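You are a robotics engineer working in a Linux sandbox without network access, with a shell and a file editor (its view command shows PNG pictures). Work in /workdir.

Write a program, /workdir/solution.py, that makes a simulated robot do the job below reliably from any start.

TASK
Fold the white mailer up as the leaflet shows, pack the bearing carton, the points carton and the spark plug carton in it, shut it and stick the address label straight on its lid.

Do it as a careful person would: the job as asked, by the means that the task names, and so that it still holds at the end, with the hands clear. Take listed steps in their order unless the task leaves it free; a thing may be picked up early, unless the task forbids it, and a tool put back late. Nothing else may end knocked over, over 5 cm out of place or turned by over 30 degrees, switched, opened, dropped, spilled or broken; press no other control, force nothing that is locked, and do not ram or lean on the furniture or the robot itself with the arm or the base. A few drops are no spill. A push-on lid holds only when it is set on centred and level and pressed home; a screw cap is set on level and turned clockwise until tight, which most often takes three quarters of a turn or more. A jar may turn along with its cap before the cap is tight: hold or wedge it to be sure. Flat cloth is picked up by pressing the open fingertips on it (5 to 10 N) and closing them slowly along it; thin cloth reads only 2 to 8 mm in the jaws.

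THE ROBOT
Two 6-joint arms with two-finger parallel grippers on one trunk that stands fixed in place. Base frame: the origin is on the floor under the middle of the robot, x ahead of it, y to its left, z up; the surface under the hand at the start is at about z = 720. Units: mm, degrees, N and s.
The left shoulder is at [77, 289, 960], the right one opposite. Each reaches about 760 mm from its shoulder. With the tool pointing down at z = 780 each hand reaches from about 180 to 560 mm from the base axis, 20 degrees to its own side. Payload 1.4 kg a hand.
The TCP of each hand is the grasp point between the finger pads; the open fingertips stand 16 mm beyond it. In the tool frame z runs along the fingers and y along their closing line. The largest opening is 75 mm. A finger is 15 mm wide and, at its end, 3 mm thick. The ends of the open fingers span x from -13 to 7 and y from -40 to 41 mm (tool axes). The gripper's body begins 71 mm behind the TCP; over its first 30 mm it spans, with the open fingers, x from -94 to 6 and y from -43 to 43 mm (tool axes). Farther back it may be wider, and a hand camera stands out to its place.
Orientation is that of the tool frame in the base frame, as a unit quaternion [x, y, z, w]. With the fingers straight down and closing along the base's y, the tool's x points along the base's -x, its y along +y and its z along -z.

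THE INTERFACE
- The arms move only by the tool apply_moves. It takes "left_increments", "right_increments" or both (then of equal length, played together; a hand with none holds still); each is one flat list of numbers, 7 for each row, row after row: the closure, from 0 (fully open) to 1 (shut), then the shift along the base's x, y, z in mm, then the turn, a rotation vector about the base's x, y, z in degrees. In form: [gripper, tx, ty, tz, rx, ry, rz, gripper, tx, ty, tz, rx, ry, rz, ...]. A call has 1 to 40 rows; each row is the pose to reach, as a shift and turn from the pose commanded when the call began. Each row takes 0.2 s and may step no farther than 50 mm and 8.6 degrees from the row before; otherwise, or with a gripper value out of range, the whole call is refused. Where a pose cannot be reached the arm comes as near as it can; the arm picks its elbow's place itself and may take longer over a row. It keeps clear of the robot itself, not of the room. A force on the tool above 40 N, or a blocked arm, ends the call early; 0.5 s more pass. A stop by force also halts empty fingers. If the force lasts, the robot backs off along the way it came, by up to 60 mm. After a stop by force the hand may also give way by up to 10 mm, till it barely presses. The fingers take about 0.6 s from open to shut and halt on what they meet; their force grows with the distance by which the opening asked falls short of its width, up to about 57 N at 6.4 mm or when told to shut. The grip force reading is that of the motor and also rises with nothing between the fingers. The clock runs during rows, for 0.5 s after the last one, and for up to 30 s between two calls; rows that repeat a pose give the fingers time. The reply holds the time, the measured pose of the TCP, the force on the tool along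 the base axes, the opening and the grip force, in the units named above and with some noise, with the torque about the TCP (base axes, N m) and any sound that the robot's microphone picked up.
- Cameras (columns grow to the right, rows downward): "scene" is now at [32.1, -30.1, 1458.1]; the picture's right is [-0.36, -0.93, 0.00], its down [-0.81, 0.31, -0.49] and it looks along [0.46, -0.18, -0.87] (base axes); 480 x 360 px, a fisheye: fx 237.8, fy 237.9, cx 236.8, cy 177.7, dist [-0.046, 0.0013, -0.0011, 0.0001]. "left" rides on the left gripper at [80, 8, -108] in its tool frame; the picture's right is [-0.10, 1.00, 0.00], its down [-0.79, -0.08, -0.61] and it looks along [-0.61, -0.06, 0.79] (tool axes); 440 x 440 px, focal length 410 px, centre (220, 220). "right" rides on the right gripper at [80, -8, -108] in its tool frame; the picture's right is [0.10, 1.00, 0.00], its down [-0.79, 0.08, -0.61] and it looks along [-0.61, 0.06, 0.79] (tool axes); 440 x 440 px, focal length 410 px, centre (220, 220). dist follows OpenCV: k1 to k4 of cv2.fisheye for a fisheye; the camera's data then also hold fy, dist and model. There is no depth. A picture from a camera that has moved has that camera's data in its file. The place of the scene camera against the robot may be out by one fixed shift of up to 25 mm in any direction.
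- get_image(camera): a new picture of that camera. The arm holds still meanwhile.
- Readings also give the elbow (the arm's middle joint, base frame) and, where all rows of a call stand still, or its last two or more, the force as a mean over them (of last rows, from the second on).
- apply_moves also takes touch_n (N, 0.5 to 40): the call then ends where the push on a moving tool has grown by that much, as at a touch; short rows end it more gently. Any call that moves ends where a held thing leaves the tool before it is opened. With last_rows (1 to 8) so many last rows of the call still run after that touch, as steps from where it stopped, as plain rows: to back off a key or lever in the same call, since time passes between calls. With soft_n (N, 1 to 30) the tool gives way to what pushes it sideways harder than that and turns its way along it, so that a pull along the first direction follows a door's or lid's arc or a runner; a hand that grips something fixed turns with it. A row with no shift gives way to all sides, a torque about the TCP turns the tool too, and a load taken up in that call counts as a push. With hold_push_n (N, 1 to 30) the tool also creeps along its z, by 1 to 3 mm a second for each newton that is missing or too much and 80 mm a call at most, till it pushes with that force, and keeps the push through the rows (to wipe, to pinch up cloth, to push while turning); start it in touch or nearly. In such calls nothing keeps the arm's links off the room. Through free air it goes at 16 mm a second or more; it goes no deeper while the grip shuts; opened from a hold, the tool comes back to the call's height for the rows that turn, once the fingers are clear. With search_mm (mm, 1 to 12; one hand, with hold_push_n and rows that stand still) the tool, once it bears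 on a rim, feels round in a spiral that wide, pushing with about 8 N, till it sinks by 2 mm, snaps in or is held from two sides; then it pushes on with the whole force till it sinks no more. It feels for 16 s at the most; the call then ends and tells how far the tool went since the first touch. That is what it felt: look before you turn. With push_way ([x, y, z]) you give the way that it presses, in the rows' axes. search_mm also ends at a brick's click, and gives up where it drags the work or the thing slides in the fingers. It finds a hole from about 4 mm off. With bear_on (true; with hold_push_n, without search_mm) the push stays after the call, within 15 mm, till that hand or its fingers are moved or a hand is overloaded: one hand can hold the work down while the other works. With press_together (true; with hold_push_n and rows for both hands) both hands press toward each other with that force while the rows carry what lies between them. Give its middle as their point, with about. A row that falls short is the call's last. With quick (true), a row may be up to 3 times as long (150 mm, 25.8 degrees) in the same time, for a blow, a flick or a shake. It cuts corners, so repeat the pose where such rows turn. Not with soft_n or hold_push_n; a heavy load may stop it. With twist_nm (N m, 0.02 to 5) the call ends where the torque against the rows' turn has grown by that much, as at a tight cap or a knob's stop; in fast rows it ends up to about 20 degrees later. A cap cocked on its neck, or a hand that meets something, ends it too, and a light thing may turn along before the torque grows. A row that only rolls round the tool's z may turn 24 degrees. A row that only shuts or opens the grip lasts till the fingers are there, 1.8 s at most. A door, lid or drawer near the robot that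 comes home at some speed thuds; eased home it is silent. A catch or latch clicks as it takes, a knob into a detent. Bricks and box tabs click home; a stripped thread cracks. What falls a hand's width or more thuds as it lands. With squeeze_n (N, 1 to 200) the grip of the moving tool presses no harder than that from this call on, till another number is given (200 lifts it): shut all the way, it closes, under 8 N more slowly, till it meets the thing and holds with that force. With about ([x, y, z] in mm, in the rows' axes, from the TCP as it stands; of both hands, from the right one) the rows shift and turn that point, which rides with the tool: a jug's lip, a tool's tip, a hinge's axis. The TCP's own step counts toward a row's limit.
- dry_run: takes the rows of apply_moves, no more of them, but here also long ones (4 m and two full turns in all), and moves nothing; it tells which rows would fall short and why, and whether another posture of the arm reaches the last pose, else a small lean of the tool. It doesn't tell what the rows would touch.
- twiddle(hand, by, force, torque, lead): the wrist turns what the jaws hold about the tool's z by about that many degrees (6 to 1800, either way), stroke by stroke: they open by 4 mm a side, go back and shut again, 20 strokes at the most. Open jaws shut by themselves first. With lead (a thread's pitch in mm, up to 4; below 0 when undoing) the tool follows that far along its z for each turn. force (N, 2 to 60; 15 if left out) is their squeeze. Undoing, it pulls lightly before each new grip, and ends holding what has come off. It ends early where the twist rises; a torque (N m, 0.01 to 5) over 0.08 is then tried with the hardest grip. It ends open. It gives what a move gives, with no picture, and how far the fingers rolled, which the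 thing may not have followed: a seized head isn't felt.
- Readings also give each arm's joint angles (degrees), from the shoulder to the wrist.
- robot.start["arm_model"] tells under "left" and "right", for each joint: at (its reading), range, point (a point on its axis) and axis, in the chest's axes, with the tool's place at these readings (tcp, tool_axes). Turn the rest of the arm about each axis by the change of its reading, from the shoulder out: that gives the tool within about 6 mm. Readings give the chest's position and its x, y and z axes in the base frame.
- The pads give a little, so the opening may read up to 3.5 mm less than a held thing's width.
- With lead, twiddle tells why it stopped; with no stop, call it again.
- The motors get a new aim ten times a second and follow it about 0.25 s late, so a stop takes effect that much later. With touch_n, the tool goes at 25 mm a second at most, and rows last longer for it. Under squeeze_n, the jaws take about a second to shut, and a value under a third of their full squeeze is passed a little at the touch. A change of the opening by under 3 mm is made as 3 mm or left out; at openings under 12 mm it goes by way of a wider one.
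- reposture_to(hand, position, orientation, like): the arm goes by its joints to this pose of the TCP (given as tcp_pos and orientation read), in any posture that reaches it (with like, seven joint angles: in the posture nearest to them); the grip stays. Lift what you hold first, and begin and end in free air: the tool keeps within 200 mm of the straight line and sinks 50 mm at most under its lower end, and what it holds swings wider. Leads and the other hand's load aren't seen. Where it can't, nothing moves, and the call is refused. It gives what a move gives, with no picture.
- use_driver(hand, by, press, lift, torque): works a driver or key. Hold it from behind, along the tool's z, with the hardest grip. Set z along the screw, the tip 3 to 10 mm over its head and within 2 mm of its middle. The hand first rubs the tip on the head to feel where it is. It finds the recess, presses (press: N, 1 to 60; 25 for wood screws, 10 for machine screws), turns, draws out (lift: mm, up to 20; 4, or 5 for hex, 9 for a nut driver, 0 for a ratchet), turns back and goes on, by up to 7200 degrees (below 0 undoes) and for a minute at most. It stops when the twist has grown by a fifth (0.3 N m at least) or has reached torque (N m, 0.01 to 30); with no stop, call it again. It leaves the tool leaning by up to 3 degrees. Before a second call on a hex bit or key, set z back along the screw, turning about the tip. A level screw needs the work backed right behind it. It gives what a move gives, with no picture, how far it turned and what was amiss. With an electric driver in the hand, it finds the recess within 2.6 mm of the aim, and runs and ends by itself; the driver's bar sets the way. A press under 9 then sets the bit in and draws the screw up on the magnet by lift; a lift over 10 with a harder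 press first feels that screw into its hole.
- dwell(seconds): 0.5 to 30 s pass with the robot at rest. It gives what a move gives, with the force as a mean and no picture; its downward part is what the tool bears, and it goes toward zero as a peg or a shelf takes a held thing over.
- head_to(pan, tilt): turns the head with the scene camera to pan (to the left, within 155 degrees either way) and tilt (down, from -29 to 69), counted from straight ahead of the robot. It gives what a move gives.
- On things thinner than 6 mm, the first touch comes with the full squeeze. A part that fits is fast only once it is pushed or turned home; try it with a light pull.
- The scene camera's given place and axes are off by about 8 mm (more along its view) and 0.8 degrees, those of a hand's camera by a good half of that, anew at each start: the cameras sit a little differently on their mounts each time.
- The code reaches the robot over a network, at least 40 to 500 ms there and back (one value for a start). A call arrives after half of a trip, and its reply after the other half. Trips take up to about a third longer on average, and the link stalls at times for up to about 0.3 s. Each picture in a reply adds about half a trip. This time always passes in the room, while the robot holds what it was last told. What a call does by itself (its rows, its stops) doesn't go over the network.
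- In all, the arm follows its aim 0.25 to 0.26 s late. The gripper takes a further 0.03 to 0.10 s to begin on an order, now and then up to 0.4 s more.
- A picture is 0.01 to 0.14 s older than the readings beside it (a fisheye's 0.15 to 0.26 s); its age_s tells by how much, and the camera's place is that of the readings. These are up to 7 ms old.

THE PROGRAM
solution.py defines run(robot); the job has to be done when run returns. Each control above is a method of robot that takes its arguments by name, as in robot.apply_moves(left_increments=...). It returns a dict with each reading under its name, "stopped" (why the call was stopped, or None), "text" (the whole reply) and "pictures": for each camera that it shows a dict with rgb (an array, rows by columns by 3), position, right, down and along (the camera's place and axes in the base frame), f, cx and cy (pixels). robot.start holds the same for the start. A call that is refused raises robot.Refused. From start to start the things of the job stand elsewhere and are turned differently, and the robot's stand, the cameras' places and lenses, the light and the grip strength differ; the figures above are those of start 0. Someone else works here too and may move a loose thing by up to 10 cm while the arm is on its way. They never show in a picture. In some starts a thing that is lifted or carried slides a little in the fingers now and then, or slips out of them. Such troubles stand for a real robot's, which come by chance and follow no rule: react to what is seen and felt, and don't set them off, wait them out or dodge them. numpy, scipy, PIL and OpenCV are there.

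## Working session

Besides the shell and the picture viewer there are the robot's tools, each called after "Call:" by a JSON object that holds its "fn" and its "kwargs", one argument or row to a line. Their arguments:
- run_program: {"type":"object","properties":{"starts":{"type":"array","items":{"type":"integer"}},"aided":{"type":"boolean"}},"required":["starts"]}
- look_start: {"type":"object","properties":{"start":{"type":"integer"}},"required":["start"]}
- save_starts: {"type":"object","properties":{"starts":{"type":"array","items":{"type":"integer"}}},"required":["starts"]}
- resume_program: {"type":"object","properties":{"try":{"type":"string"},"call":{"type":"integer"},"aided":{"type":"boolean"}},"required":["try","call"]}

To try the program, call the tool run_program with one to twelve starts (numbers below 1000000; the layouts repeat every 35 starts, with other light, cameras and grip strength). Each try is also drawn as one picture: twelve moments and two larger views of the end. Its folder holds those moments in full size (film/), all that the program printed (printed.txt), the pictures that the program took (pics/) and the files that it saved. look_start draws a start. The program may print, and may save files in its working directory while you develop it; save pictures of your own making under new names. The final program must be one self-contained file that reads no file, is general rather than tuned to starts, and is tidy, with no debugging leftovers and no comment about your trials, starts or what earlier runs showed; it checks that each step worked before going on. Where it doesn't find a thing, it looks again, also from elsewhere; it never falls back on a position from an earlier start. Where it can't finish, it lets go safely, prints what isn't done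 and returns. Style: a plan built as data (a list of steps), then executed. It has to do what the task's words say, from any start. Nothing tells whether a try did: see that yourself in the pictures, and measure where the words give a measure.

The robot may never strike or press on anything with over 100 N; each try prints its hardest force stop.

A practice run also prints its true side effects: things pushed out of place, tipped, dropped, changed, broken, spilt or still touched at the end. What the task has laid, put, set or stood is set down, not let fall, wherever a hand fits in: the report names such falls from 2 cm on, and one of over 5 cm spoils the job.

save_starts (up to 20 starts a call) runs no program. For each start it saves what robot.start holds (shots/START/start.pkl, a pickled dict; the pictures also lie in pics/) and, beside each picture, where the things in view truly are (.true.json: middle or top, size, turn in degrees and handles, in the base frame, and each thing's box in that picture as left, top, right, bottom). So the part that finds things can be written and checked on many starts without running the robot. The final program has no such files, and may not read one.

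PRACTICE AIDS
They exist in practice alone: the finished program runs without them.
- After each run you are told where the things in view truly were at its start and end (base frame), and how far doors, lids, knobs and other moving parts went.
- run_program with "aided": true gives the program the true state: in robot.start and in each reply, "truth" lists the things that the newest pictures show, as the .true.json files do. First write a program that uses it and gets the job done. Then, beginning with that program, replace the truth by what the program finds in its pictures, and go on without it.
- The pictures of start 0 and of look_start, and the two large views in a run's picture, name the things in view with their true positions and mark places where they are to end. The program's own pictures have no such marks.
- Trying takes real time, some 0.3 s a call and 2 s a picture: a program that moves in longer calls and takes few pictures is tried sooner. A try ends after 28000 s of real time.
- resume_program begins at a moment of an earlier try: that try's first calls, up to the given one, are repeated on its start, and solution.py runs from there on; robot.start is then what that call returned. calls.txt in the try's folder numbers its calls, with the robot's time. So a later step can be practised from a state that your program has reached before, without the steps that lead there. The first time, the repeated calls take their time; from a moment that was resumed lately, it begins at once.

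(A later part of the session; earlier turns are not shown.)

View /workdir/v/a.png

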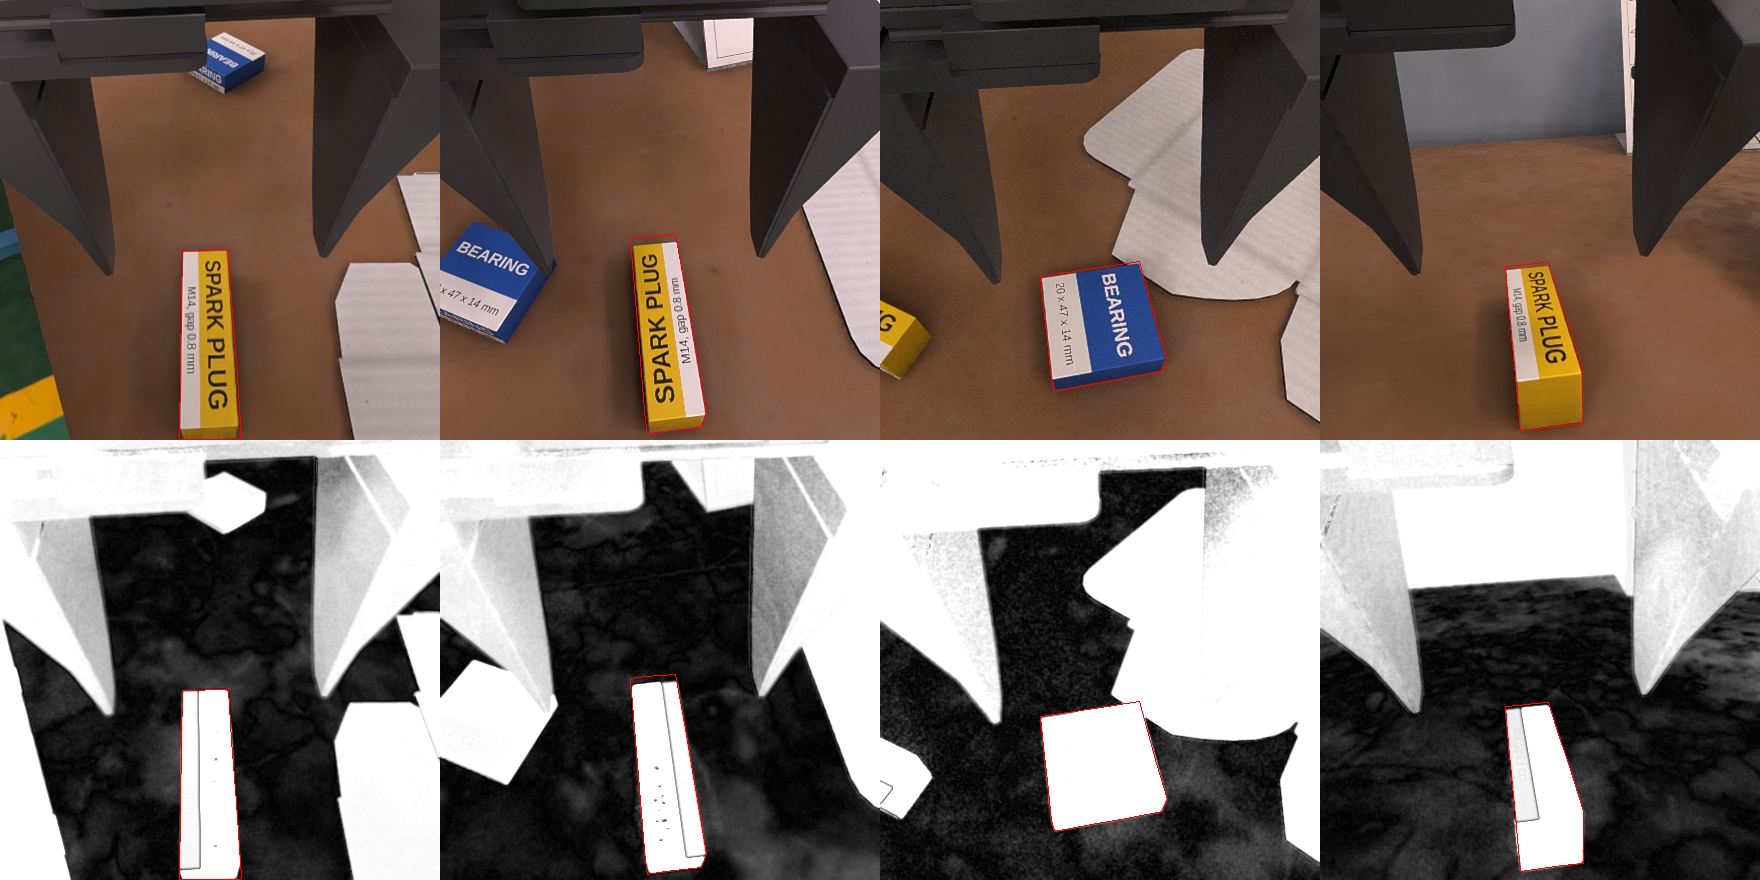

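```bash
cd /workdir; wc -l src/*.py; cat src/e_place.py
```

```text
   152 src/a_geom.py
   363 src/b_arm.py
    54 src/b_box.py
   352 src/c_see.py
    74 src/d_cal.py
   297 src/e_job.py
   316 src/e_place.py
   422 src/f_fold.py
   200 src/g_lid.py
   113 src/h_label.py
   115 src/k_plan.py
  2458 total
# ---------------------------------------------------------------- making room

def box(left, right, front, back):
    return [(left, front), (right, front), (right, back), (left, back)]


class Station:
    """Where the mailer lies for a stage of the work: as near to a handy place as may be, with room for all that it
    and the low parts of the hands sweep. The farther left it lies, the more it is turned."""

    def __init__(self, x, y, most_y, turn, card, hands):
        self.x, self.y, self.most_y, self.turn, self.card = x, y, most_y, turn, card
        self.rim = np.vstack([edge_points(polygon, 8)[0] for polygon in card + hands])

    def yaw(self, y):
        return -90 + self.turn * (y - self.y)

    def cost(self, frame, room):
        x, y = frame[:2, 3]
        lack = max(0, 15 - room(apply(frame, self.rim)).min())
        return np.square([(x - self.x) / 12, (y - self.y) / 50, wrap(yaw_of(frame) - self.yaw(y)) / 4, lack / 2]).sum()

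    def place(self, job):
        room = distance_to(job.clutter)
        return min((on_table(x, y, self.yaw(y) + skew) for x, y, skew in product(
            range(self.x, self.x - 55, -6), range(self.y - 60, self.most_y + 1, 10), (-4, 0, 4))), key=lambda T: self.cost(T, room))

    def suits(self, job):
        """Whether the mailer lies well enough where it is."""
        room, best = distance_to(job.clutter), self.place(job)
        return self.cost(job.frame, room) < self.cost(best, room) + 2 or max(np.divide(gap(best, job.frame), (9, 3))) < 1


FLAT = Station(416, 20, 180, 0.12, [BLANK, box(-250, 250, -160, 70)], [box(0, 271, -135, 65)])
LEFT_SIDE = Station(415, 10, 180, 0.08, [box(-275, 233, -125, 125)], [])
RIGHT_SIDE = Station(395, 10, 240, 0.03, [box(-110, 275, -125, 125)], [box(0, 303, -171, 186), box(0, 360, -156, 96)])
SHUTTING = Station(440, 0, 120, 0.0, [box(-150, 150, -100, 100)], [box(0, 195, -100, 130)])
STATIONS = (FLAT, LEFT_SIDE, RIGHT_SIDE, SHUTTING)
PIVOT = shift(0, 60)            # the middle of the flat blank


def drag_route(job, target):
    """Poses of the flat blank, a stroke apart, that take it to target past the things that can't be moved."""
    room = distance_to(job.clutter | (GRID[..., 0] < 120))
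    rim = edge_points(BLANK, 12)[0]
    frame_at = lambda p: on_table(*p) @ inv(PIVOT)
    clear = lambda p: room(apply(frame_at(p), rim)).min()
    start, end = (np.r_[(T @ PIVOT)[:2, 3], yaw_of(T)] for T in (job.frame, target))
    needed, turn, routes = min(20, clear(start) - 3, clear(end) - 3), wrap(end[2] - start[2]), []
    for yaw in start[2] + np.array([turn, turn - 360 * np.sign(turn)]):
        routes.append([start, np.r_[end[:2], yaw]])
        routes += [[start, np.r_[x, y, start[2]], np.r_[x, y, yaw], np.r_[end[:2], yaw]]
                   for x in range(400, 501, 20) for y in range(0, 261, 20)]
    strokes = lambda a, b: max(np.linalg.norm((b - a)[:2]) / 110, abs(b - a)[2] / 45)
    for route in sorted(routes, key=lambda route: sum(map(strokes, route, route[1:])) + 0.01 * len(route)):
        legs = [(a, b) for a, b in zip(route, route[1:]) if strokes(a, b) > 0.12 or b is route[-1]]
        if all(clear(p) >= needed for a, b in legs for p in np.linspace(a, b, 2 + int(8 * strokes(a, b)))):
            return [frame_at(p) for a, b in legs for p in np.linspace(a, b, 2 + int(strokes(a, b)))[1:]]
    raise Failed("there is no room to turn the mailer")


def between_frames(A, B, count):
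    """Frames of the mailer, evenly from A to B."""
    return [blend(A @ PIVOT, B @ PIVOT, s) @ inv(PIVOT) for s in np.linspace(0, 1, count)]


def drag(job, target):
    """One stroke: both hands press on the flat blank and slide it to target."""
    frames = between_frames(job.frame, target, 3 + int(max(np.divide(gap(job.frame @ PIVOT, target @ PIVOT), (20, 8)))))
    middle, on_top = frames[len(frames) // 2], distance_to(~job.table)
    points = np.array([(x, y, CARD) for x in range(-140, 141, 10) for y in range(-100, 221, 10)
                       if cv2.pointPolygonTest(np.float32(BLANK), (x, y), True) > 13])
    points = points[np.minimum(on_top(apply(job.frame, points)), on_top(apply(target, points))) > 25]
    paths = {}
    for arm in job.arms:
        x, y, _ = (middle @ PIVOT)[:3, 3]
        astray = np.linalg.norm(apply(middle, points) - (np.clip(x, 350, 480), y + 145 * arm.side, TABLE), axis=1)
        cramped = np.maximum(350 - np.min([apply(T, points)[:, 0] for T in frames], 0), 0)
        point = points[(astray + 3 * cramped).argmin()]
        paths[arm] = [shift(*apply(T, point)) @ heading(-5 * arm.side, 72, 180) for T in frames]
        job.swing_to(arm, Way(shift(z=45) @ paths[arm][0], 0))
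    job.rig.move({arm: [shift(z=6) @ path[0]] for arm, path in paths.items()})
    job.rig.settle(*job.arms, within=1.5, tries=2)
    job.rig.move({arm: [path[0], Way(push=-7 * UP)] for arm, path in paths.items()}, 40)
    job.rig.follow({arm: [Way(T, push=3.8 * unit((T - last)[:3, 3] + 1e-6) - 7 * UP, loose=UP) for last, T in zip(path, path[1:])]
                    + [Way(path[-1], push=3 * unit((path[-1] - path[-2])[:3, 3] + 1e-6) - 7 * UP, loose=UP)] * 2
                    for arm, path in paths.items()}, most=3, speed=60)
    #@ [brief(job,'dragged',a,'') for a in job.arms]
    job.rig.move({arm: [Way(push=-6 * UP), SLACK, shift(z=40) @ path[-1]] for arm, path in paths.items()})
    job.frame = target


def shove(job, arm, target):
    """Slides the mailer by its standing front wall."""
    jaws = lambda height=0: shift(-35, -62, 36 + height) @ heading(0, 75, 180)
    job.swing(arm, Way(jaws(80), 40))
    job.confirm()
    job.move(arm, jaws(80), jaws())
    job.rig.settle(arm)
    job.rig.grip(arm, 0, 20)
    job.frame = target
    job.move(arm, jaws(), speed=50)
    job.rig.settle(arm)
    job.rig.grip(arm, 40)
    job.move(arm, jaws(80))


def bring(job, station):
    """Brings the mailer to a station, after taking the cartons out of its way and out of that of later stages."""
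    for _ in range(16):
        job.park()
        job.locate()
        flat, there, place = job.angles.get("front", 0) < 45, station.suits(job), station.place(job)
        route = [job.frame] + ([] if there else drag_route(job, place) if flat else [place])
        swept = [laid(T, polygon) for A, B in zip(route, route[1:] + route[-1:]) for T in between_frames(A, B, 8)
                 for polygon in (station.card if there or not flat else [BLANK])]
        for later in STATIONS[STATIONS.index(station):]:
            swept += [laid(T, polygon) for T in [later.place(job)] for polygon in later.card]
        if clear_cartons(job, footprint(swept)):
            continue
        if there:
            return
        if flat:
            drag(job, route[1])
        else:
            shove(job, job.right if max(T[1, 3] for T in route) < 110 else job.left, place)
    raise Failed("the mailer doesn't get to its place")


# ---------------------------------------------------------------- the cartons

def reach_of(job, arm, grasp, width, obstacles):
    """How well a hand can come to a grasp: the least of its room to its limits and to the things round it."""
    room = arm.room(grasp, grasp @ shift(z=-70), shift(z=40) @ grasp)
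    if room < 3:
        return room
    raised = shift(z=14) @ grasp
    return min(room, *(job.clearance(arm, arm.exact(T)[0], min(width + 24, OPEN), obstacles) for T in (raised, raised @ shift(z=-60))))


def packing_hand(job, carton, frame, obstacles):
    """The hand, and the carton's frame among its like turns, that serve best for packing it; and how well."""
    arm = job.left if frame[1, 3] > 0 else job.right
    grasp, width = carton.packing_grasp
    reach, turn = max((reach_of(job, arm, frame @ rz(turn) @ grasp, width, obstacles), turn) for turn in carton.like_turns())
    return arm, frame @ rz(turn), reach


def close_look(job, arm, carton, grasp):
    """The carton's frame as the hand sees it: on its way to the grasp or, where things are in that view, from above."""
    view = copy(job.survey.tips[arm][0])
    things = job.things(carton)

    def hidden(pose):
        q, room = arm.exact(pose)
        view.pose = arm.camera(q, arm.errors)
        own = view.cover(carton.faces(carton.frame))
        return max((own & grown(view.cover(things), 6)).sum() / max(own.sum(), 1), 0.08) + (room < 3)

    above = [shift(*carton.frame[:3, 3] + 105 * UP) @ heading(azimuth, dip, 180) @ shift(10)
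             for dip in (90, 105, 75) for azimuth in sorted(range(-90, 91, 30), key=abs)]
    job.swing_to(arm, Way(min([carton.frame @ grasp @ shift(z=-70)] + above, key=hidden), OPEN))
    job.rig.settle(arm, within=1.5, tries=2)
    view = job.look(arm)
    view.free = view.free * ~grown(view.cover(things), 3)
    seen = carton.find_at(view, carton.frame, 30, range(-24, 25, 6), 5.0)
    #@ if not globals().get('MOCK'): print('   close look [%d]'%job.rig.robot.n,carton.name,seen is not None and ((seen-carton.frame)[:3,3],round(wrap(yaw_of(seen)-yaw_of(carton.frame)),1)),carton.note,'hid %.2f'%hidden(carton.frame @ grasp @ shift(z=-70)))
    if seen is None or max(np.divide(gap(seen, carton.frame), (28, 22))) > 1:
        raise Moved("the %s isn't where it was" % carton.name)
    return seen


def pick(job, arm, carton, grasp, width):
    """Takes a carton from the table, after a close look at it."""
    seen = close_look(job, arm, carton, grasp)
    if gap(arm.wanted, carton.frame @ grasp @ shift(z=-70))[0] > 5:
        job.swing_to(arm, seen @ grasp @ shift(z=-70))
    job.rig.move({arm: [Way(seen @ grasp @ shift(z=-35), min(width + 24, OPEN))]})
    job.rig.settle(arm)
    job.rig.move({arm: [seen @ grasp]}, 60)
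    job.rig.settle(arm, tries=2)
    for squeeze in (11, 14, 17):
        #@ squeeze+=X.get('more',0)
        job.rig.grip(arm, 0, squeeze)
        job.rig.wait()
        #@ print('   gripped',squeeze,arm.opening,arm.grip_force)
        if arm.grip_force > 8:
            break
    check_held(arm, carton, width)
    job.held = arm, carton, grasp, width
    job.rig.move({arm: [shift(z=22) @ seen @ grasp]}, 60)


def check_held(arm, carton, width):
    if not width - 6 < arm.opening < width + 3:
        raise Failed("the %s isn't in the fingers" % carton.name)


def set_down(job, frame, leeway=8):
    """Sets the held carton down at frame, or on what lies up to leeway higher."""
    arm, carton, grasp, width = job.held
    job.rig.move({arm: [shift(z=7) @ frame @ grasp]}, 60)
    job.rig.wait()
    if (arm.tip - arm.wanted)[2, 3] < 6:
        job.rig.settle(arm)
    check_held(arm, carton, width)
    job.rig.move({arm: [shift(z=-2.5) @ frame @ grasp]}, 30)
    #@ print('   set down',(arm.tip - arm.wanted)[:3, 3])
    if (arm.tip - arm.wanted)[2, 3] > leeway:
        raise Failed("the %s doesn't get down" % carton.name)
    job.rig.grip(arm, width + 7)
    carton.frame, job.held = frame, None


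def put_down(job, frame):
    """Carries the held carton low over the table to frame, and leaves it there."""
    arm, carton, grasp, width = job.held
    job.swing_to(arm, shift(z=22) @ frame @ grasp, carton)
    set_down(job, frame)
    job.rig.move({arm: [Way(width=min(width + 24, OPEN)), shift(z=50) @ frame @ grasp]})


def free_places(job, carton, swept):
    """Frames for a carton, the handiest first, that are clear of the swept cells and suit the packing grasp."""
    obstacles = job.obstacles(carton)
    others = footprint(laid(c.frame, rectangle(*c.size[:2])) for c in job.cartons if c is not carton)
    rim = edge_points(rectangle(*carton.size[:2]), 10)[0]
    limits = [(distance_to(cells), least) for cells, least in ((swept, 40), (job.clutter, 45), (others, 45), (~job.table, 22))]
    here = carton.frame[:3, 3]
    side = 1 if here[1] > 0 else -1
    spots = [(x, y, yaw) for x in range(260, 661, 20) for y in range(-600, 641, 20) for yaw in range(-40, 41, 20)]
    cost = lambda x, y, yaw: (0.4 * np.hypot(x - here[0], y - here[1]) + np.hypot(x - 420, y - 330 * side)
                              + abs(yaw - np.degrees(np.arctan2(y - 300 * side, x - 60))))
    places = (on_table(*spot) for spot in sorted(spots, key=lambda spot: cost(*spot)))
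    places = (T for T in places if all(room(apply(T, rim)).min() > least for room, least in limits))
    places = islice((T for T in places if packing_hand(job, carton, T, obstacles)[2] > 8), 12)
    return [place @ rz(turn) for place in places for turn in carton.like_turns()]


def round_mailer(job):
    return footprint(laid(job.frame, polygon) for polygon in SHUTTING.card)


def put_back(job):
    """After a setback: sets the carton that is in the fingers down on the table again."""
    arm, carton, grasp, width = job.held
    check_held(arm, carton, width)
    job.rig.move({arm: [shift(z=max(TABLE + 90 - arm.wanted[2, 3], 0)) @ arm.wanted]}, 60)
    job.locate()
    obstacles = job.obstacles(carton)
    for place in free_places(job, carton, round_mailer(job) | footprint(laid(*face) for face in mailer_faces(job.frame, job.angles))):
        if reach_of(job, arm, place @ grasp, width, obstacles) > 5:
            return put_down(job, place)


def move_aside(job, carton, swept):
    """Sets a carton down clear of the swept cells, and turned as the packing grasp needs."""
    obstacles, side, grasps = job.obstacles(carton), np.sign(carton.frame[1, 3]), []
    for arm, turn, dip, roll, ahead in product(job.arms, range(0, 360, 90), (90, 70, 55, 45), (0, 180), (0, -0.25)):
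        grasp, width = carton.grasp(dip, ahead, turn, roll)
        if width < 65:
            reach = reach_of(job, arm, carton.frame @ grasp, width, obstacles)
            grasps.append((min(reach, 10) + dip / 50 + 8 * ahead - width / 20 + arm.side * side, arm, grasp, width))
    grasps.sort(key=lambda option: -option[0])
    for (_, arm, grasp, width), place in product(grasps[:12], free_places(job, carton, swept)):
        if reach_of(job, arm, place @ grasp, width, obstacles) > 5:
            #@ print('   aside',carton.name,carton.frame[:2,3],round(yaw_of(carton.frame)),'->',place[:2,3],round(yaw_of(place)),arm.name,round(_),width)
            pick(job, arm, carton, grasp, width)
            return put_down(job, place)
    raise Failed("there is no free place for the " + carton.name)


def clear_cartons(job, swept):
    """Moves one carton that lies in or at the swept cells, if there is one; tells whether it did."""
    room = distance_to(swept)
    for carton in job.cartons:
        carton.frame = job.find(carton.find, carton.name)
    for carton in job.cartons:
        if room(laid(carton.frame, rectangle(*carton.size[:2]))).min() < 14:
            move_aside(job, carton, swept)
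            return True
    return False


def is_packed(job, carton):
    job.locate()
    packed = carton.coloured(job.look(), footprint([laid(job.frame, box(-85, 85, -55, 55))]))[0] > 0.12
    if packed:
        job.cartons.remove(carton)
    return packed


def pack(job, carton):
    carton.frame = job.find(carton.find, carton.name)
    arm, frame, reach = packing_hand(job, carton, carton.frame, job.obstacles(carton))
    if reach < 4:
        move_aside(job, carton, round_mailer(job))
        arm, frame, reach = packing_hand(job, carton, carton.frame, job.obstacles(carton))
    grasp, width = carton.packing_grasp
    carton.frame = frame
    pick(job, arm, carton, grasp, width)
    over = lambda x, y, z: job.frame @ shift(x, y, z) @ rz(90) @ grasp
    (x, y), beside = carton.slot, -175 * arm.side
    job.swing_to(arm, over(beside, -35, 25), carton)
    job.locate()
    check_held(arm, carton, width)
    job.rig.move({arm: [over(beside, -35, 76), over(x, min(y, 0), 76)]}, 100)
    job.confirm(keep=6)
    job.rig.move({arm: [over(x, y, 70)]}, 100)
    job.rig.settle(arm, within=1.5, tries=2)
    set_down(job, job.frame @ shift(x, y, CARD) @ rz(90), 30)
    #@ brief(job,'set',arm,arm.name)
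    job.rig.move({arm: [over(x, y, 66), over(x, min(y, 0), 76), over(beside, -35, 90)]}, 100)
    job.stand_off(arm)
```

```bash
cd /workdir; cat src/e_job.py; cat src/k_plan.py
```

```text
# ---------------------------------------------------------------- the robot at the table

HEAD = dict(pan=0.0, tilt=58.0)
CREASES = {      # how far each kind may have sprung since it was last seen, and the angles that it may stand at
    "front": (4, 0, 100), "back": (4, 0, 100), "lid": (5, -60, 100), "tuck": (6, 0, 140), "ear": (10, -60, 100),
    "wing": (8, -30, 140), "inner": (6, 0, 110), "outer": (2, 0, 100), "top": (3, 0, 100)}


def face_points(faces, step=12.0):
    """Points on the edges of faces, and on the lines from there to their middles."""
    rims = [apply(T, np.vstack([edge_points(polygon, min(step, np.ptp(polygon, axis=0).max() - 1))[0],
                                np.c_[polygon, np.zeros(len(polygon))]])) for T, polygon in faces]
    return np.vstack([np.linspace(rim, rim.mean(0), 3, endpoint=False).reshape(-1, 3) for rim in rims])


def footprint(polygons):
    """The cells of the map that some outlines cover."""
    mask = np.zeros(GRID.shape[:2], np.uint8)
    for polygon in polygons:
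        cv2.fillPoly(mask, [np.round(cell(polygon) * 8).astype(np.int32)], 1, shift=3)
    return mask > 0


def laid(T, polygon):
    return apply(T, np.c_[polygon, np.zeros(len(polygon))])


def distance_to(cells):
    """A function that gives how far points lie from some cells of the map."""
    distances = PITCH * np.minimum(cv2.distanceTransform((~cells).astype(np.uint8), cv2.DIST_L2, 5), 200)
    return lambda points: sample(distances, cell(points))


class Job:
    """The robot, and what it knows of the things on the table."""

    def __init__(self, robot):
        self.rig = Rig(robot)
        self.left, self.right = self.arms = self.rig.arms
        self.survey = Survey(self.arms)
        self.masks = {}             # where each hand's open fingers leave its camera's view free
        self.frame = None           # the mailer's
        self.angles = {}            # of its creases that have been bent
        self.cartons = list_cartons()       # those that are still on the table
        self.label = None           # its frame on the feeder
        self.table = self.tall = self.clutter = np.zeros(GRID.shape[:2], bool)
        self.scene = None, None     # the count of calls when the newest scene picture was taken, and that picture
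        self.held = None            # the hand, the carton in it, the grasp and the carton's width there
        self.setbacks = 0           # how often the present step has failed
        self.backdrop = 1.0         # where the scene camera has the bare table behind the mailer

    def other(self, arm):
        return self.right if arm is self.left else self.left

    # Looking

    def look(self, arm=None):
        """A picture from an arm's camera or from the scene camera, with its corrected pose."""
        name = arm.name if arm else "scene"
        if not arm and self.scene[0] == self.rig.calls:
            return copy(self.scene[1])
        self.rig.wait()
        view = View(self.rig.call("get_image", camera=name)["pictures"][name])
        if arm:
            view.given, view.pose = arm.q, arm.camera(arm.q, arm.errors)
            view.free = self.masks.get(arm, view.free)
        else:
            view.given, view.pose = view.pose, view.pose @ nudge(self.survey.scene_error)
        for seen in self.arms:
            if seen is not arm:
                view.hide(*seen.body(seen.q, seen.opening))
        #@ log_view(self,view,name)
        if not arm:
            self.scene = self.rig.calls, view
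        return copy(view)

    def locate(self, *unsure, guesses=({},)):
        """Finds the mailer anew, and the angles of its creases; those named may stand at any angle."""
        for attempt in range(2):
            view = self.look()
            view.free = view.free * self.backdrop
            frame, angles, share = max((self.fit(view, self.frame, unsure, {**self.angles, **guess}) for guess in guesses),
                                       key=lambda fit: fit[2])
            if share < 0.92:
                frame, angles, share = self.fit(view, frame, unsure, angles)
            if share < 0.85:
                other = seek(view, [(np.clip(2 * view.card, 0, 1), lambda T: mailer_faces(T, self.angles))],
                             self.frame, 126, range(-35, 36, 5), 6.0)
                frame, angles, share = max((frame, angles, share), self.fit(view, other, unsure), key=lambda fit: fit[2])
            #@ log_locate(self,frame,angles,share,unsure)
            if share > 0.55:
                self.frame, self.angles = frame, angles
                return
            self.park()
        raise Failed("the mailer isn't seen as it should be")

    def fit(self, view, frame, unsure, angles=None):
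        angles = dict(angles or self.angles)
        for _ in range(2 if unsure else 1):
            for name in unsure:
                angles[name] = best_angle(view, frame, angles, name, np.arange(*CREASES[name.split()[-1]][1:], 8.0))
                angles[name] = best_angle(view, frame, angles, name, angles[name] + np.arange(-6, 7, 2.0))
            frame, angles, share = fit_mailer(view, frame, angles, {name: CREASES[name.split()[-1]][0] for name in angles})
        return frame, angles, share

    def confirm(self, keep=0):
        """With a hand on its way to the mailer: checks that it still lies there. A change under keep is put down to
        the hand in the picture."""
        before = self.frame
        self.locate()
        if max(np.divide(gap(before, self.frame), (15, 6))) > 1:
            raise Moved("the mailer has been moved")
        if gap(before, self.frame)[0] < keep:
            self.frame = before

    def find(self, finder, what):
        """Looks for a thing with the scene camera, then with the hands' cameras from round the table."""
        where = grown(self.table, -4)
        frame = finder(self.look(), where)
        if frame is None:
            self.park()
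            frame = finder(self.look(), where)
        for arm in self.arms:
            for x, y, azimuth in ((330, 430, 60), (470, 400, 20), (420, 220, 0)):
                if frame is None:
                    self.swing_to(arm, Way(shift(x, y * arm.side, TABLE + 280) @ heading(azimuth * arm.side, 95, 180), OPEN))
                    frame = finder(self.look(arm), where)
            if frame is None:
                self.park(arm)
        if frame is None:
            raise Failed("the %s isn't found" % what)
        return frame

    def map_table(self):
        """Finds the table and all that stands on it."""
        self.park()
        view = self.look()
        self.table = find_table(view)
        self.label = self.find(find_label, "label")
        for carton in self.cartons:
            carton.frame = self.find(carton.find, carton.name)
        loose = grown(view.cover(blank_faces(self.frame) + [f for c in self.cartons for f in c.faces(c.frame)]), 4)
        feeder = view.cover(feeder_faces(self.label) + label_faces(self.label))
        other = grown((view.foreign > 0.6) & ~loose & (view.free > 0), -1)
        self.tall = grown(grown(view.plan(other & ~grown(feeder, 4)) > 0.5, -2) & grown(self.table, -8), 3)
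        self.clutter = self.tall | footprint(laid(*face) for face in feeder_faces(self.label) + label_faces(self.label))
        top = view.cover([(shift(z=TABLE), cv2.convexHull(np.float32(GRID[self.table][:, :2]))[:, 0])])
        self.backdrop = 1.0 - grown(other | (feeder > 0) | (top == 0), 2)
        #@ log_map(self,view)

    # Moving through free air

    def things(self, but=None):
        """The faces of the mailer, the feeder and the cartons on the table."""
        faces = mailer_faces(self.frame, self.angles)[::2] if self.frame is not None else []
        if self.label is not None:
            faces += feeder_faces(self.label) + label_faces(self.label)
        for carton in self.cartons:
            faces += carton.faces(carton.frame) if carton is not but and carton.frame is not None else []
        return faces

    def obstacles(self, but=None):
        faces, rim = self.things(but), GRID[self.tall & ~grown(self.tall, -1)][::3]
        return cKDTree(np.vstack([rim + (0.15 * z, 0, TABLE + z) for z in range(10, 300, 30)] + ([face_points(faces)] if faces else [[UP]])))

    def clearance(self, arm, q, width, obstacles, load=0.0):
        """How far an arm, with a load of that radius in its fingers, keeps from the things, the table and the other arm."""
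        middles, radii = arm.body(q, width)
        other = self.other(arm)
        others, sizes = other.body(other.goal, other.width)
        tip = arm.tip_at(q)[:3, 3]
        return min((obstacles.query(middles)[0] - radii).min(), (middles[:, 2] - radii).min() - TABLE,
                   (np.linalg.norm(middles[:, None] - others, axis=2) - radii[:, None] - sizes).min(),
                   obstacles.query(tip)[0] - load)

    def swing_to(self, arm, way, carrying=None):
        """Takes a hand by its joints to a pose, over whatever stands between."""
        way, obstacles = as_way(way), self.obstacles(carrying)
        width = max(arm.width, way.width or 0)
        load = max(carrying.size) / 2 if carrying else 0
        clear = lambda q: self.clearance(arm, q, width, obstacles, load)
        end = arm.solve(way.tip)
        needed, routes = min(14, clear(arm.goal) - 2, clear(end) - 2), []
        for rise in (0, 25, 50, 90, 140, 200):
            level = min(arm.wanted[2, 3], way.tip[2, 3]) + rise
            try:
                route = [arm.solve(shift(z=max(level - T[2, 3], rise / 2)) @ T) for T in (arm.wanted, way.tip) if rise] + [end]
            except Failed:
                continue
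            routes.append((min(clear(q) for a, b in zip([arm.goal] + route, route)
                               for q in np.linspace(a, b, 3 + int(np.abs(b - a).max() / 6))), route))
            if routes[-1][0] >= needed:
                break
        least, route = max(routes, key=lambda found: found[0])
        #@ if least<needed: print('   tight swing',arm.name,round(least),round(needed),way.tip[:3,3].round())
        self.rig.move({arm: [Way(joints=q) for q in route[:-1]] + [Way(width=way.width, joints=end)]}, 120 if carrying else 200)
        if arm.adrift and not carrying and clear(end) > 30:
            self.rig.anchor(arm)

    def park(self, *arms):
        for arm in arms or sorted(self.arms, key=lambda arm: -arm.wanted[2, 3]):
            rest = tool((230, 500 * arm.side, 930), -UP, rotate(rz(45 * arm.side), (-1, 0, 0)))
            if gap(arm.wanted, rest)[0] > 5:
                self.swing_to(arm, rest)

    # Paths at the mailer are given in its frame and as for the left hand; the right hand mirrors them.

    def placed(self, paths):
        return {arm: [as_way(way).placed(self.frame, arm.side) for way in ways] for arm, ways in paths.items()}

    def handiest(self, arm, choices, ways_for):
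        """The first of some choices whose ways a hand reaches with room to spare, or else the one with the most room."""
        return max(choices, key=lambda choice: min(8, arm.room(*(way.tip for way in self.placed({arm: ways_for(choice)})[arm]))))

    def move(self, arm, *ways, **options):
        self.rig.move(self.placed({arm: ways}), **options)

    def follow(self, arm, *ways, **options):
        self.rig.follow(self.placed({arm: ways}), **options)

    def swing(self, arm, way, carrying=None):
        self.swing_to(arm, self.placed({arm: [way]})[arm][0], carrying)

    def draw_back(self, arm, distance, **options):
        self.rig.move({arm: [SLACK, arm.wanted @ shift(z=-distance)]}, **options)

    def stand_off(self, *arms):
        """Takes hands to where they wait beside the mailer without hiding it."""
        for arm in arms:
            self.swing_to(arm, shift(330, np.clip(self.frame[1, 3], -40, 120) + 370 * arm.side, TABLE + 190)
                          @ heading(15 * arm.side, 80, 180))

    def relax(self):
        """Takes the push off both hands, and leaves them where they are."""
        for arm in self.arms:
            arm.goal, arm.push, arm.extra = arm.q.copy(), np.zeros(6), np.zeros(3)
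            self.rig.move({arm: [SLACK]})

    # Calibration

    def survey_poses(self, arm, count):
        """Varied poses, well over the table, from which a hand's camera sees the blank."""
        random, poses, obstacles = np.random.default_rng(len(self.survey.sightings)), [], self.obstacles()
        while len(poses) < count:
            T = rz(random.uniform(-80, 20) * arm.side) @ ry(180 - random.uniform(-20, 45)) @ rx(random.uniform(-25, 25))
            T = T @ rz(random.uniform(-100, 100))
            camera = T @ inv(TIP) @ arm.lens
            target = apply(self.frame, [random.uniform(-130, 130), random.uniform(-60, 170), 0])
            T[:3, 3] = target - rotate(camera, [0, -0.2, 1]) * random.uniform(230, 340) - camera[:3, 3]
            q, room = arm.exact(T)
            if room > 12 and camera[2, 2] < -0.55 and T[2, 3] > TABLE + 115 and T[0, 3] > 230:
                if self.clearance(arm, q, OPEN, obstacles) > 45:
                    poses.append(q)
        route = [arm.goal]
        while poses:
            route.append(poses.pop(int(np.argmin([np.abs(q - route[-1]).max() for q in poses]))))
        return route[1:]

    def sight_blank(self):
        """Finds the flat blank with the scene camera."""
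        self.park()
        view = self.look()
        frame, share = find_blank(view)
        if share < 0.55:
            raise Failed("the flat mailer isn't found")
        return frame, view

    def calibrate(self, count):
        """Learns the errors of the arms and cameras from pictures of the blank where it lies now."""
        survey = self.survey
        self.frame, scene = self.sight_blank()
        survey.places.append([*self.frame[:2, 3], yaw_of(self.frame)])
        survey.add(None, scene, scene.given, *match_blank(scene, self.frame, 3)[:2])
        for arm in self.arms:
            views = []
            for q in self.survey_poses(arm, count):
                self.swing_to(arm, Way(arm.tip_at(q), OPEN))
                views.append(self.look(arm))
            if gap(self.sight_blank()[0], on_table(*survey.places[-1]))[0] > 8:
                raise Moved("the mailer has been moved")
            if arm not in self.masks:
                tips, hand = find_tips(views)
                survey.tips[arm], self.masks[arm] = (views[0], tips), 1.0 - grown(hand, 3).astype(np.float32)
            used = 0
            for view in views:
                view.free, view.pose = self.masks[arm], arm.camera(view.given, arm.errors)
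                frame, information, share = match_blank(view, on_table(*survey.places[-1]), 45 if used < 3 else 15)
                if share > 0.7:
                    survey.add(arm, view, view.given, frame, information)
                    sizes = survey.solve()
                    used += 1
            #@ print('   cal',arm.name,used,sizes.round(1))
            if used < count / 2:
                raise Failed("the %s hand's camera doesn't see the blank well" % arm.name)
        self.frame = on_table(*survey.places[-1])


# ---------------------------------------------------------------- the plan

class Step:
    """One step of the job: what to do, where the mailer lies for it, and how to tell that it worked.

    bends gives, for each crease that the step moves, its usual angle afterwards, and the least and most allowed.
    """

    def __init__(self, title, action, *arguments, bends=None, check=None, at=None, tries=3):
        self.title, self.action, self.arguments = title, action, arguments
        self.bends, self.check, self.at, self.tries = bends or {}, check, at, tries
        self.usual = {name: angles[0] for name, angles in self.bends.items()}

    def do(self, job):
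        if self.at:
            bring(job, self.at)
        self.action(job, *self.arguments)
        job.angles.update(self.usual)
        if self.at or self.bends:
            job.locate(*self.bends)
        for name, (_, *limits) in self.bends.items():
            if limits and not limits[0] <= job.angles[name] <= limits[1]:
                raise Failed("the %s stands at %.0f degrees" % (name, job.angles[name]))
        if self.check and not self.check(job, *self.arguments):
            raise Failed("it isn't seen to be done")


def look_round(job):
    job.rig.call("head_to", **HEAD)
    job.frame = job.sight_blank()[0]
    job.map_table()


def learn_errors(job, count):
    job.calibrate(count)
    job.map_table()


def side_steps(arm, station):
    side = arm.name
    return [Step("fold the %s ears in" % side, fold_ears, arm, at=station,
                 bends={side + " front ear": (92, 40, 120), side + " back ear": (92, 40, 120),
                        "front": (90, 74, 110), "back": (90, 74, 110)}),
            Step("roll the %s wall over" % side, fold_side, arm, at=station,
                 bends={side + " outer": (90, 80, 100), side + " top": (80,), side + " inner": (100, 60, 160)})]


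def make_plan(job):
    left, right = job.arms
    return [
        Step("find the things", look_round),
        Step("check the arms and cameras", learn_errors, 9),
        Step("lay the mailer ready", learn_errors, 7, at=FLAT),
        Step("lift the right wall's edge", prise_side, right, at=FLAT),
        Step("lift the left wall's edge", prise_side, left, at=FLAT),
        Step("lift the front wall's edge", prise_front, left, at=FLAT),
        Step("fold the front wall up", fold_front, left, at=FLAT,
             bends={"left front ear": (-30,), "right front ear": (-30,), "front": (84, 68, 110)}),
        Step("lift the left wing's edge", prise_wing, left, at=FLAT),
        Step("fold the back wall up", fold_back, left,
             bends={"left wing": (5,), "left back ear": (-20,), "right back ear": (-20,), "back": (85, 68, 110), "lid": (0,)}),
        *side_steps(left, LEFT_SIDE),
        *side_steps(right, RIGHT_SIDE),
        *[Step("pack the " + carton.name, pack, carton, at=SHUTTING, check=is_packed, tries=5) for carton in job.cartons],
        Step("fold the left wing in", fold_wing, left, at=SHUTTING, bends={"left wing": (103, 93, 160)}),
        Step("fold the right wing in", fold_wing, right, at=SHUTTING, bends={"right wing": (103, 93, 160)}),
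        Step("fold the tuck in", fold_tuck, right, bends={"lid": (-5,), "tuck": (58, 35, 110)}),
        Step("shut the lid", shut_lid, right, check=partial(lid_is_down, 62)),
        Step("press the lid home", press_lid, right, check=partial(lid_is_down, 84)),
        Step("stick the label on", stick_label, right, check=label_is_on)]


def let_go(job):
    """Brings both hands clear, whatever they were doing. A carton in the fingers is set down first."""
    acts = [job.relax] + [partial(put_back, job)] * bool(job.held)
    for arm in sorted(job.arms, key=lambda arm: -arm.wanted[2, 3]):
        acts += [lambda arm=arm: job.rig.grip(arm, min(arm.opening + 16, OPEN)), partial(job.draw_back, arm, 70, speed=50),
                 partial(job.park, arm)]
    for act in acts:
        try:
            act()
        except (Failed, job.rig.robot.Refused):
            for arm in job.arms:
                arm.goal = arm.q.copy()
    job.held = None


def carry_out(job, step):
    """Tries a step till it works. After a setback the hands let go, and the step goes on from what is then seen."""
    before, disturbed = {name: job.angles.get(name, 0.0) for name in step.bends}, False
    for job.setbacks in range(step.tries):
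        try:
            if disturbed and step.bends:
                job.locate(*step.bends, guesses=(before, step.usual))
            if not (disturbed and step.check and step.check(job, *step.arguments)):
                step.do(job)
            return True
        except (Failed, job.rig.robot.Refused) as trouble:
            print("Trouble as I tried to %s: %s." % (step.title, trouble))
            #@ if not globals().get('MOCK'): show(job,'trouble','scene','left','right')
            #@ if STRICT and not isinstance(trouble,Moved) and not re.search('slipped|in the fingers',str(trouble)): return False
            disturbed = disturbed or not isinstance(trouble, Moved)
            let_go(job)
    return False


def run(robot):
    job = Job(robot)
    plan = make_plan(job)
    for number, step in enumerate(plan):
        if not carry_out(job, step):
            print("Not done: " + "; ".join(step.title for step in plan[number:]) + ".")
            return
    job.park()
    print("The mailer is folded, packed, shut and labelled.")
```

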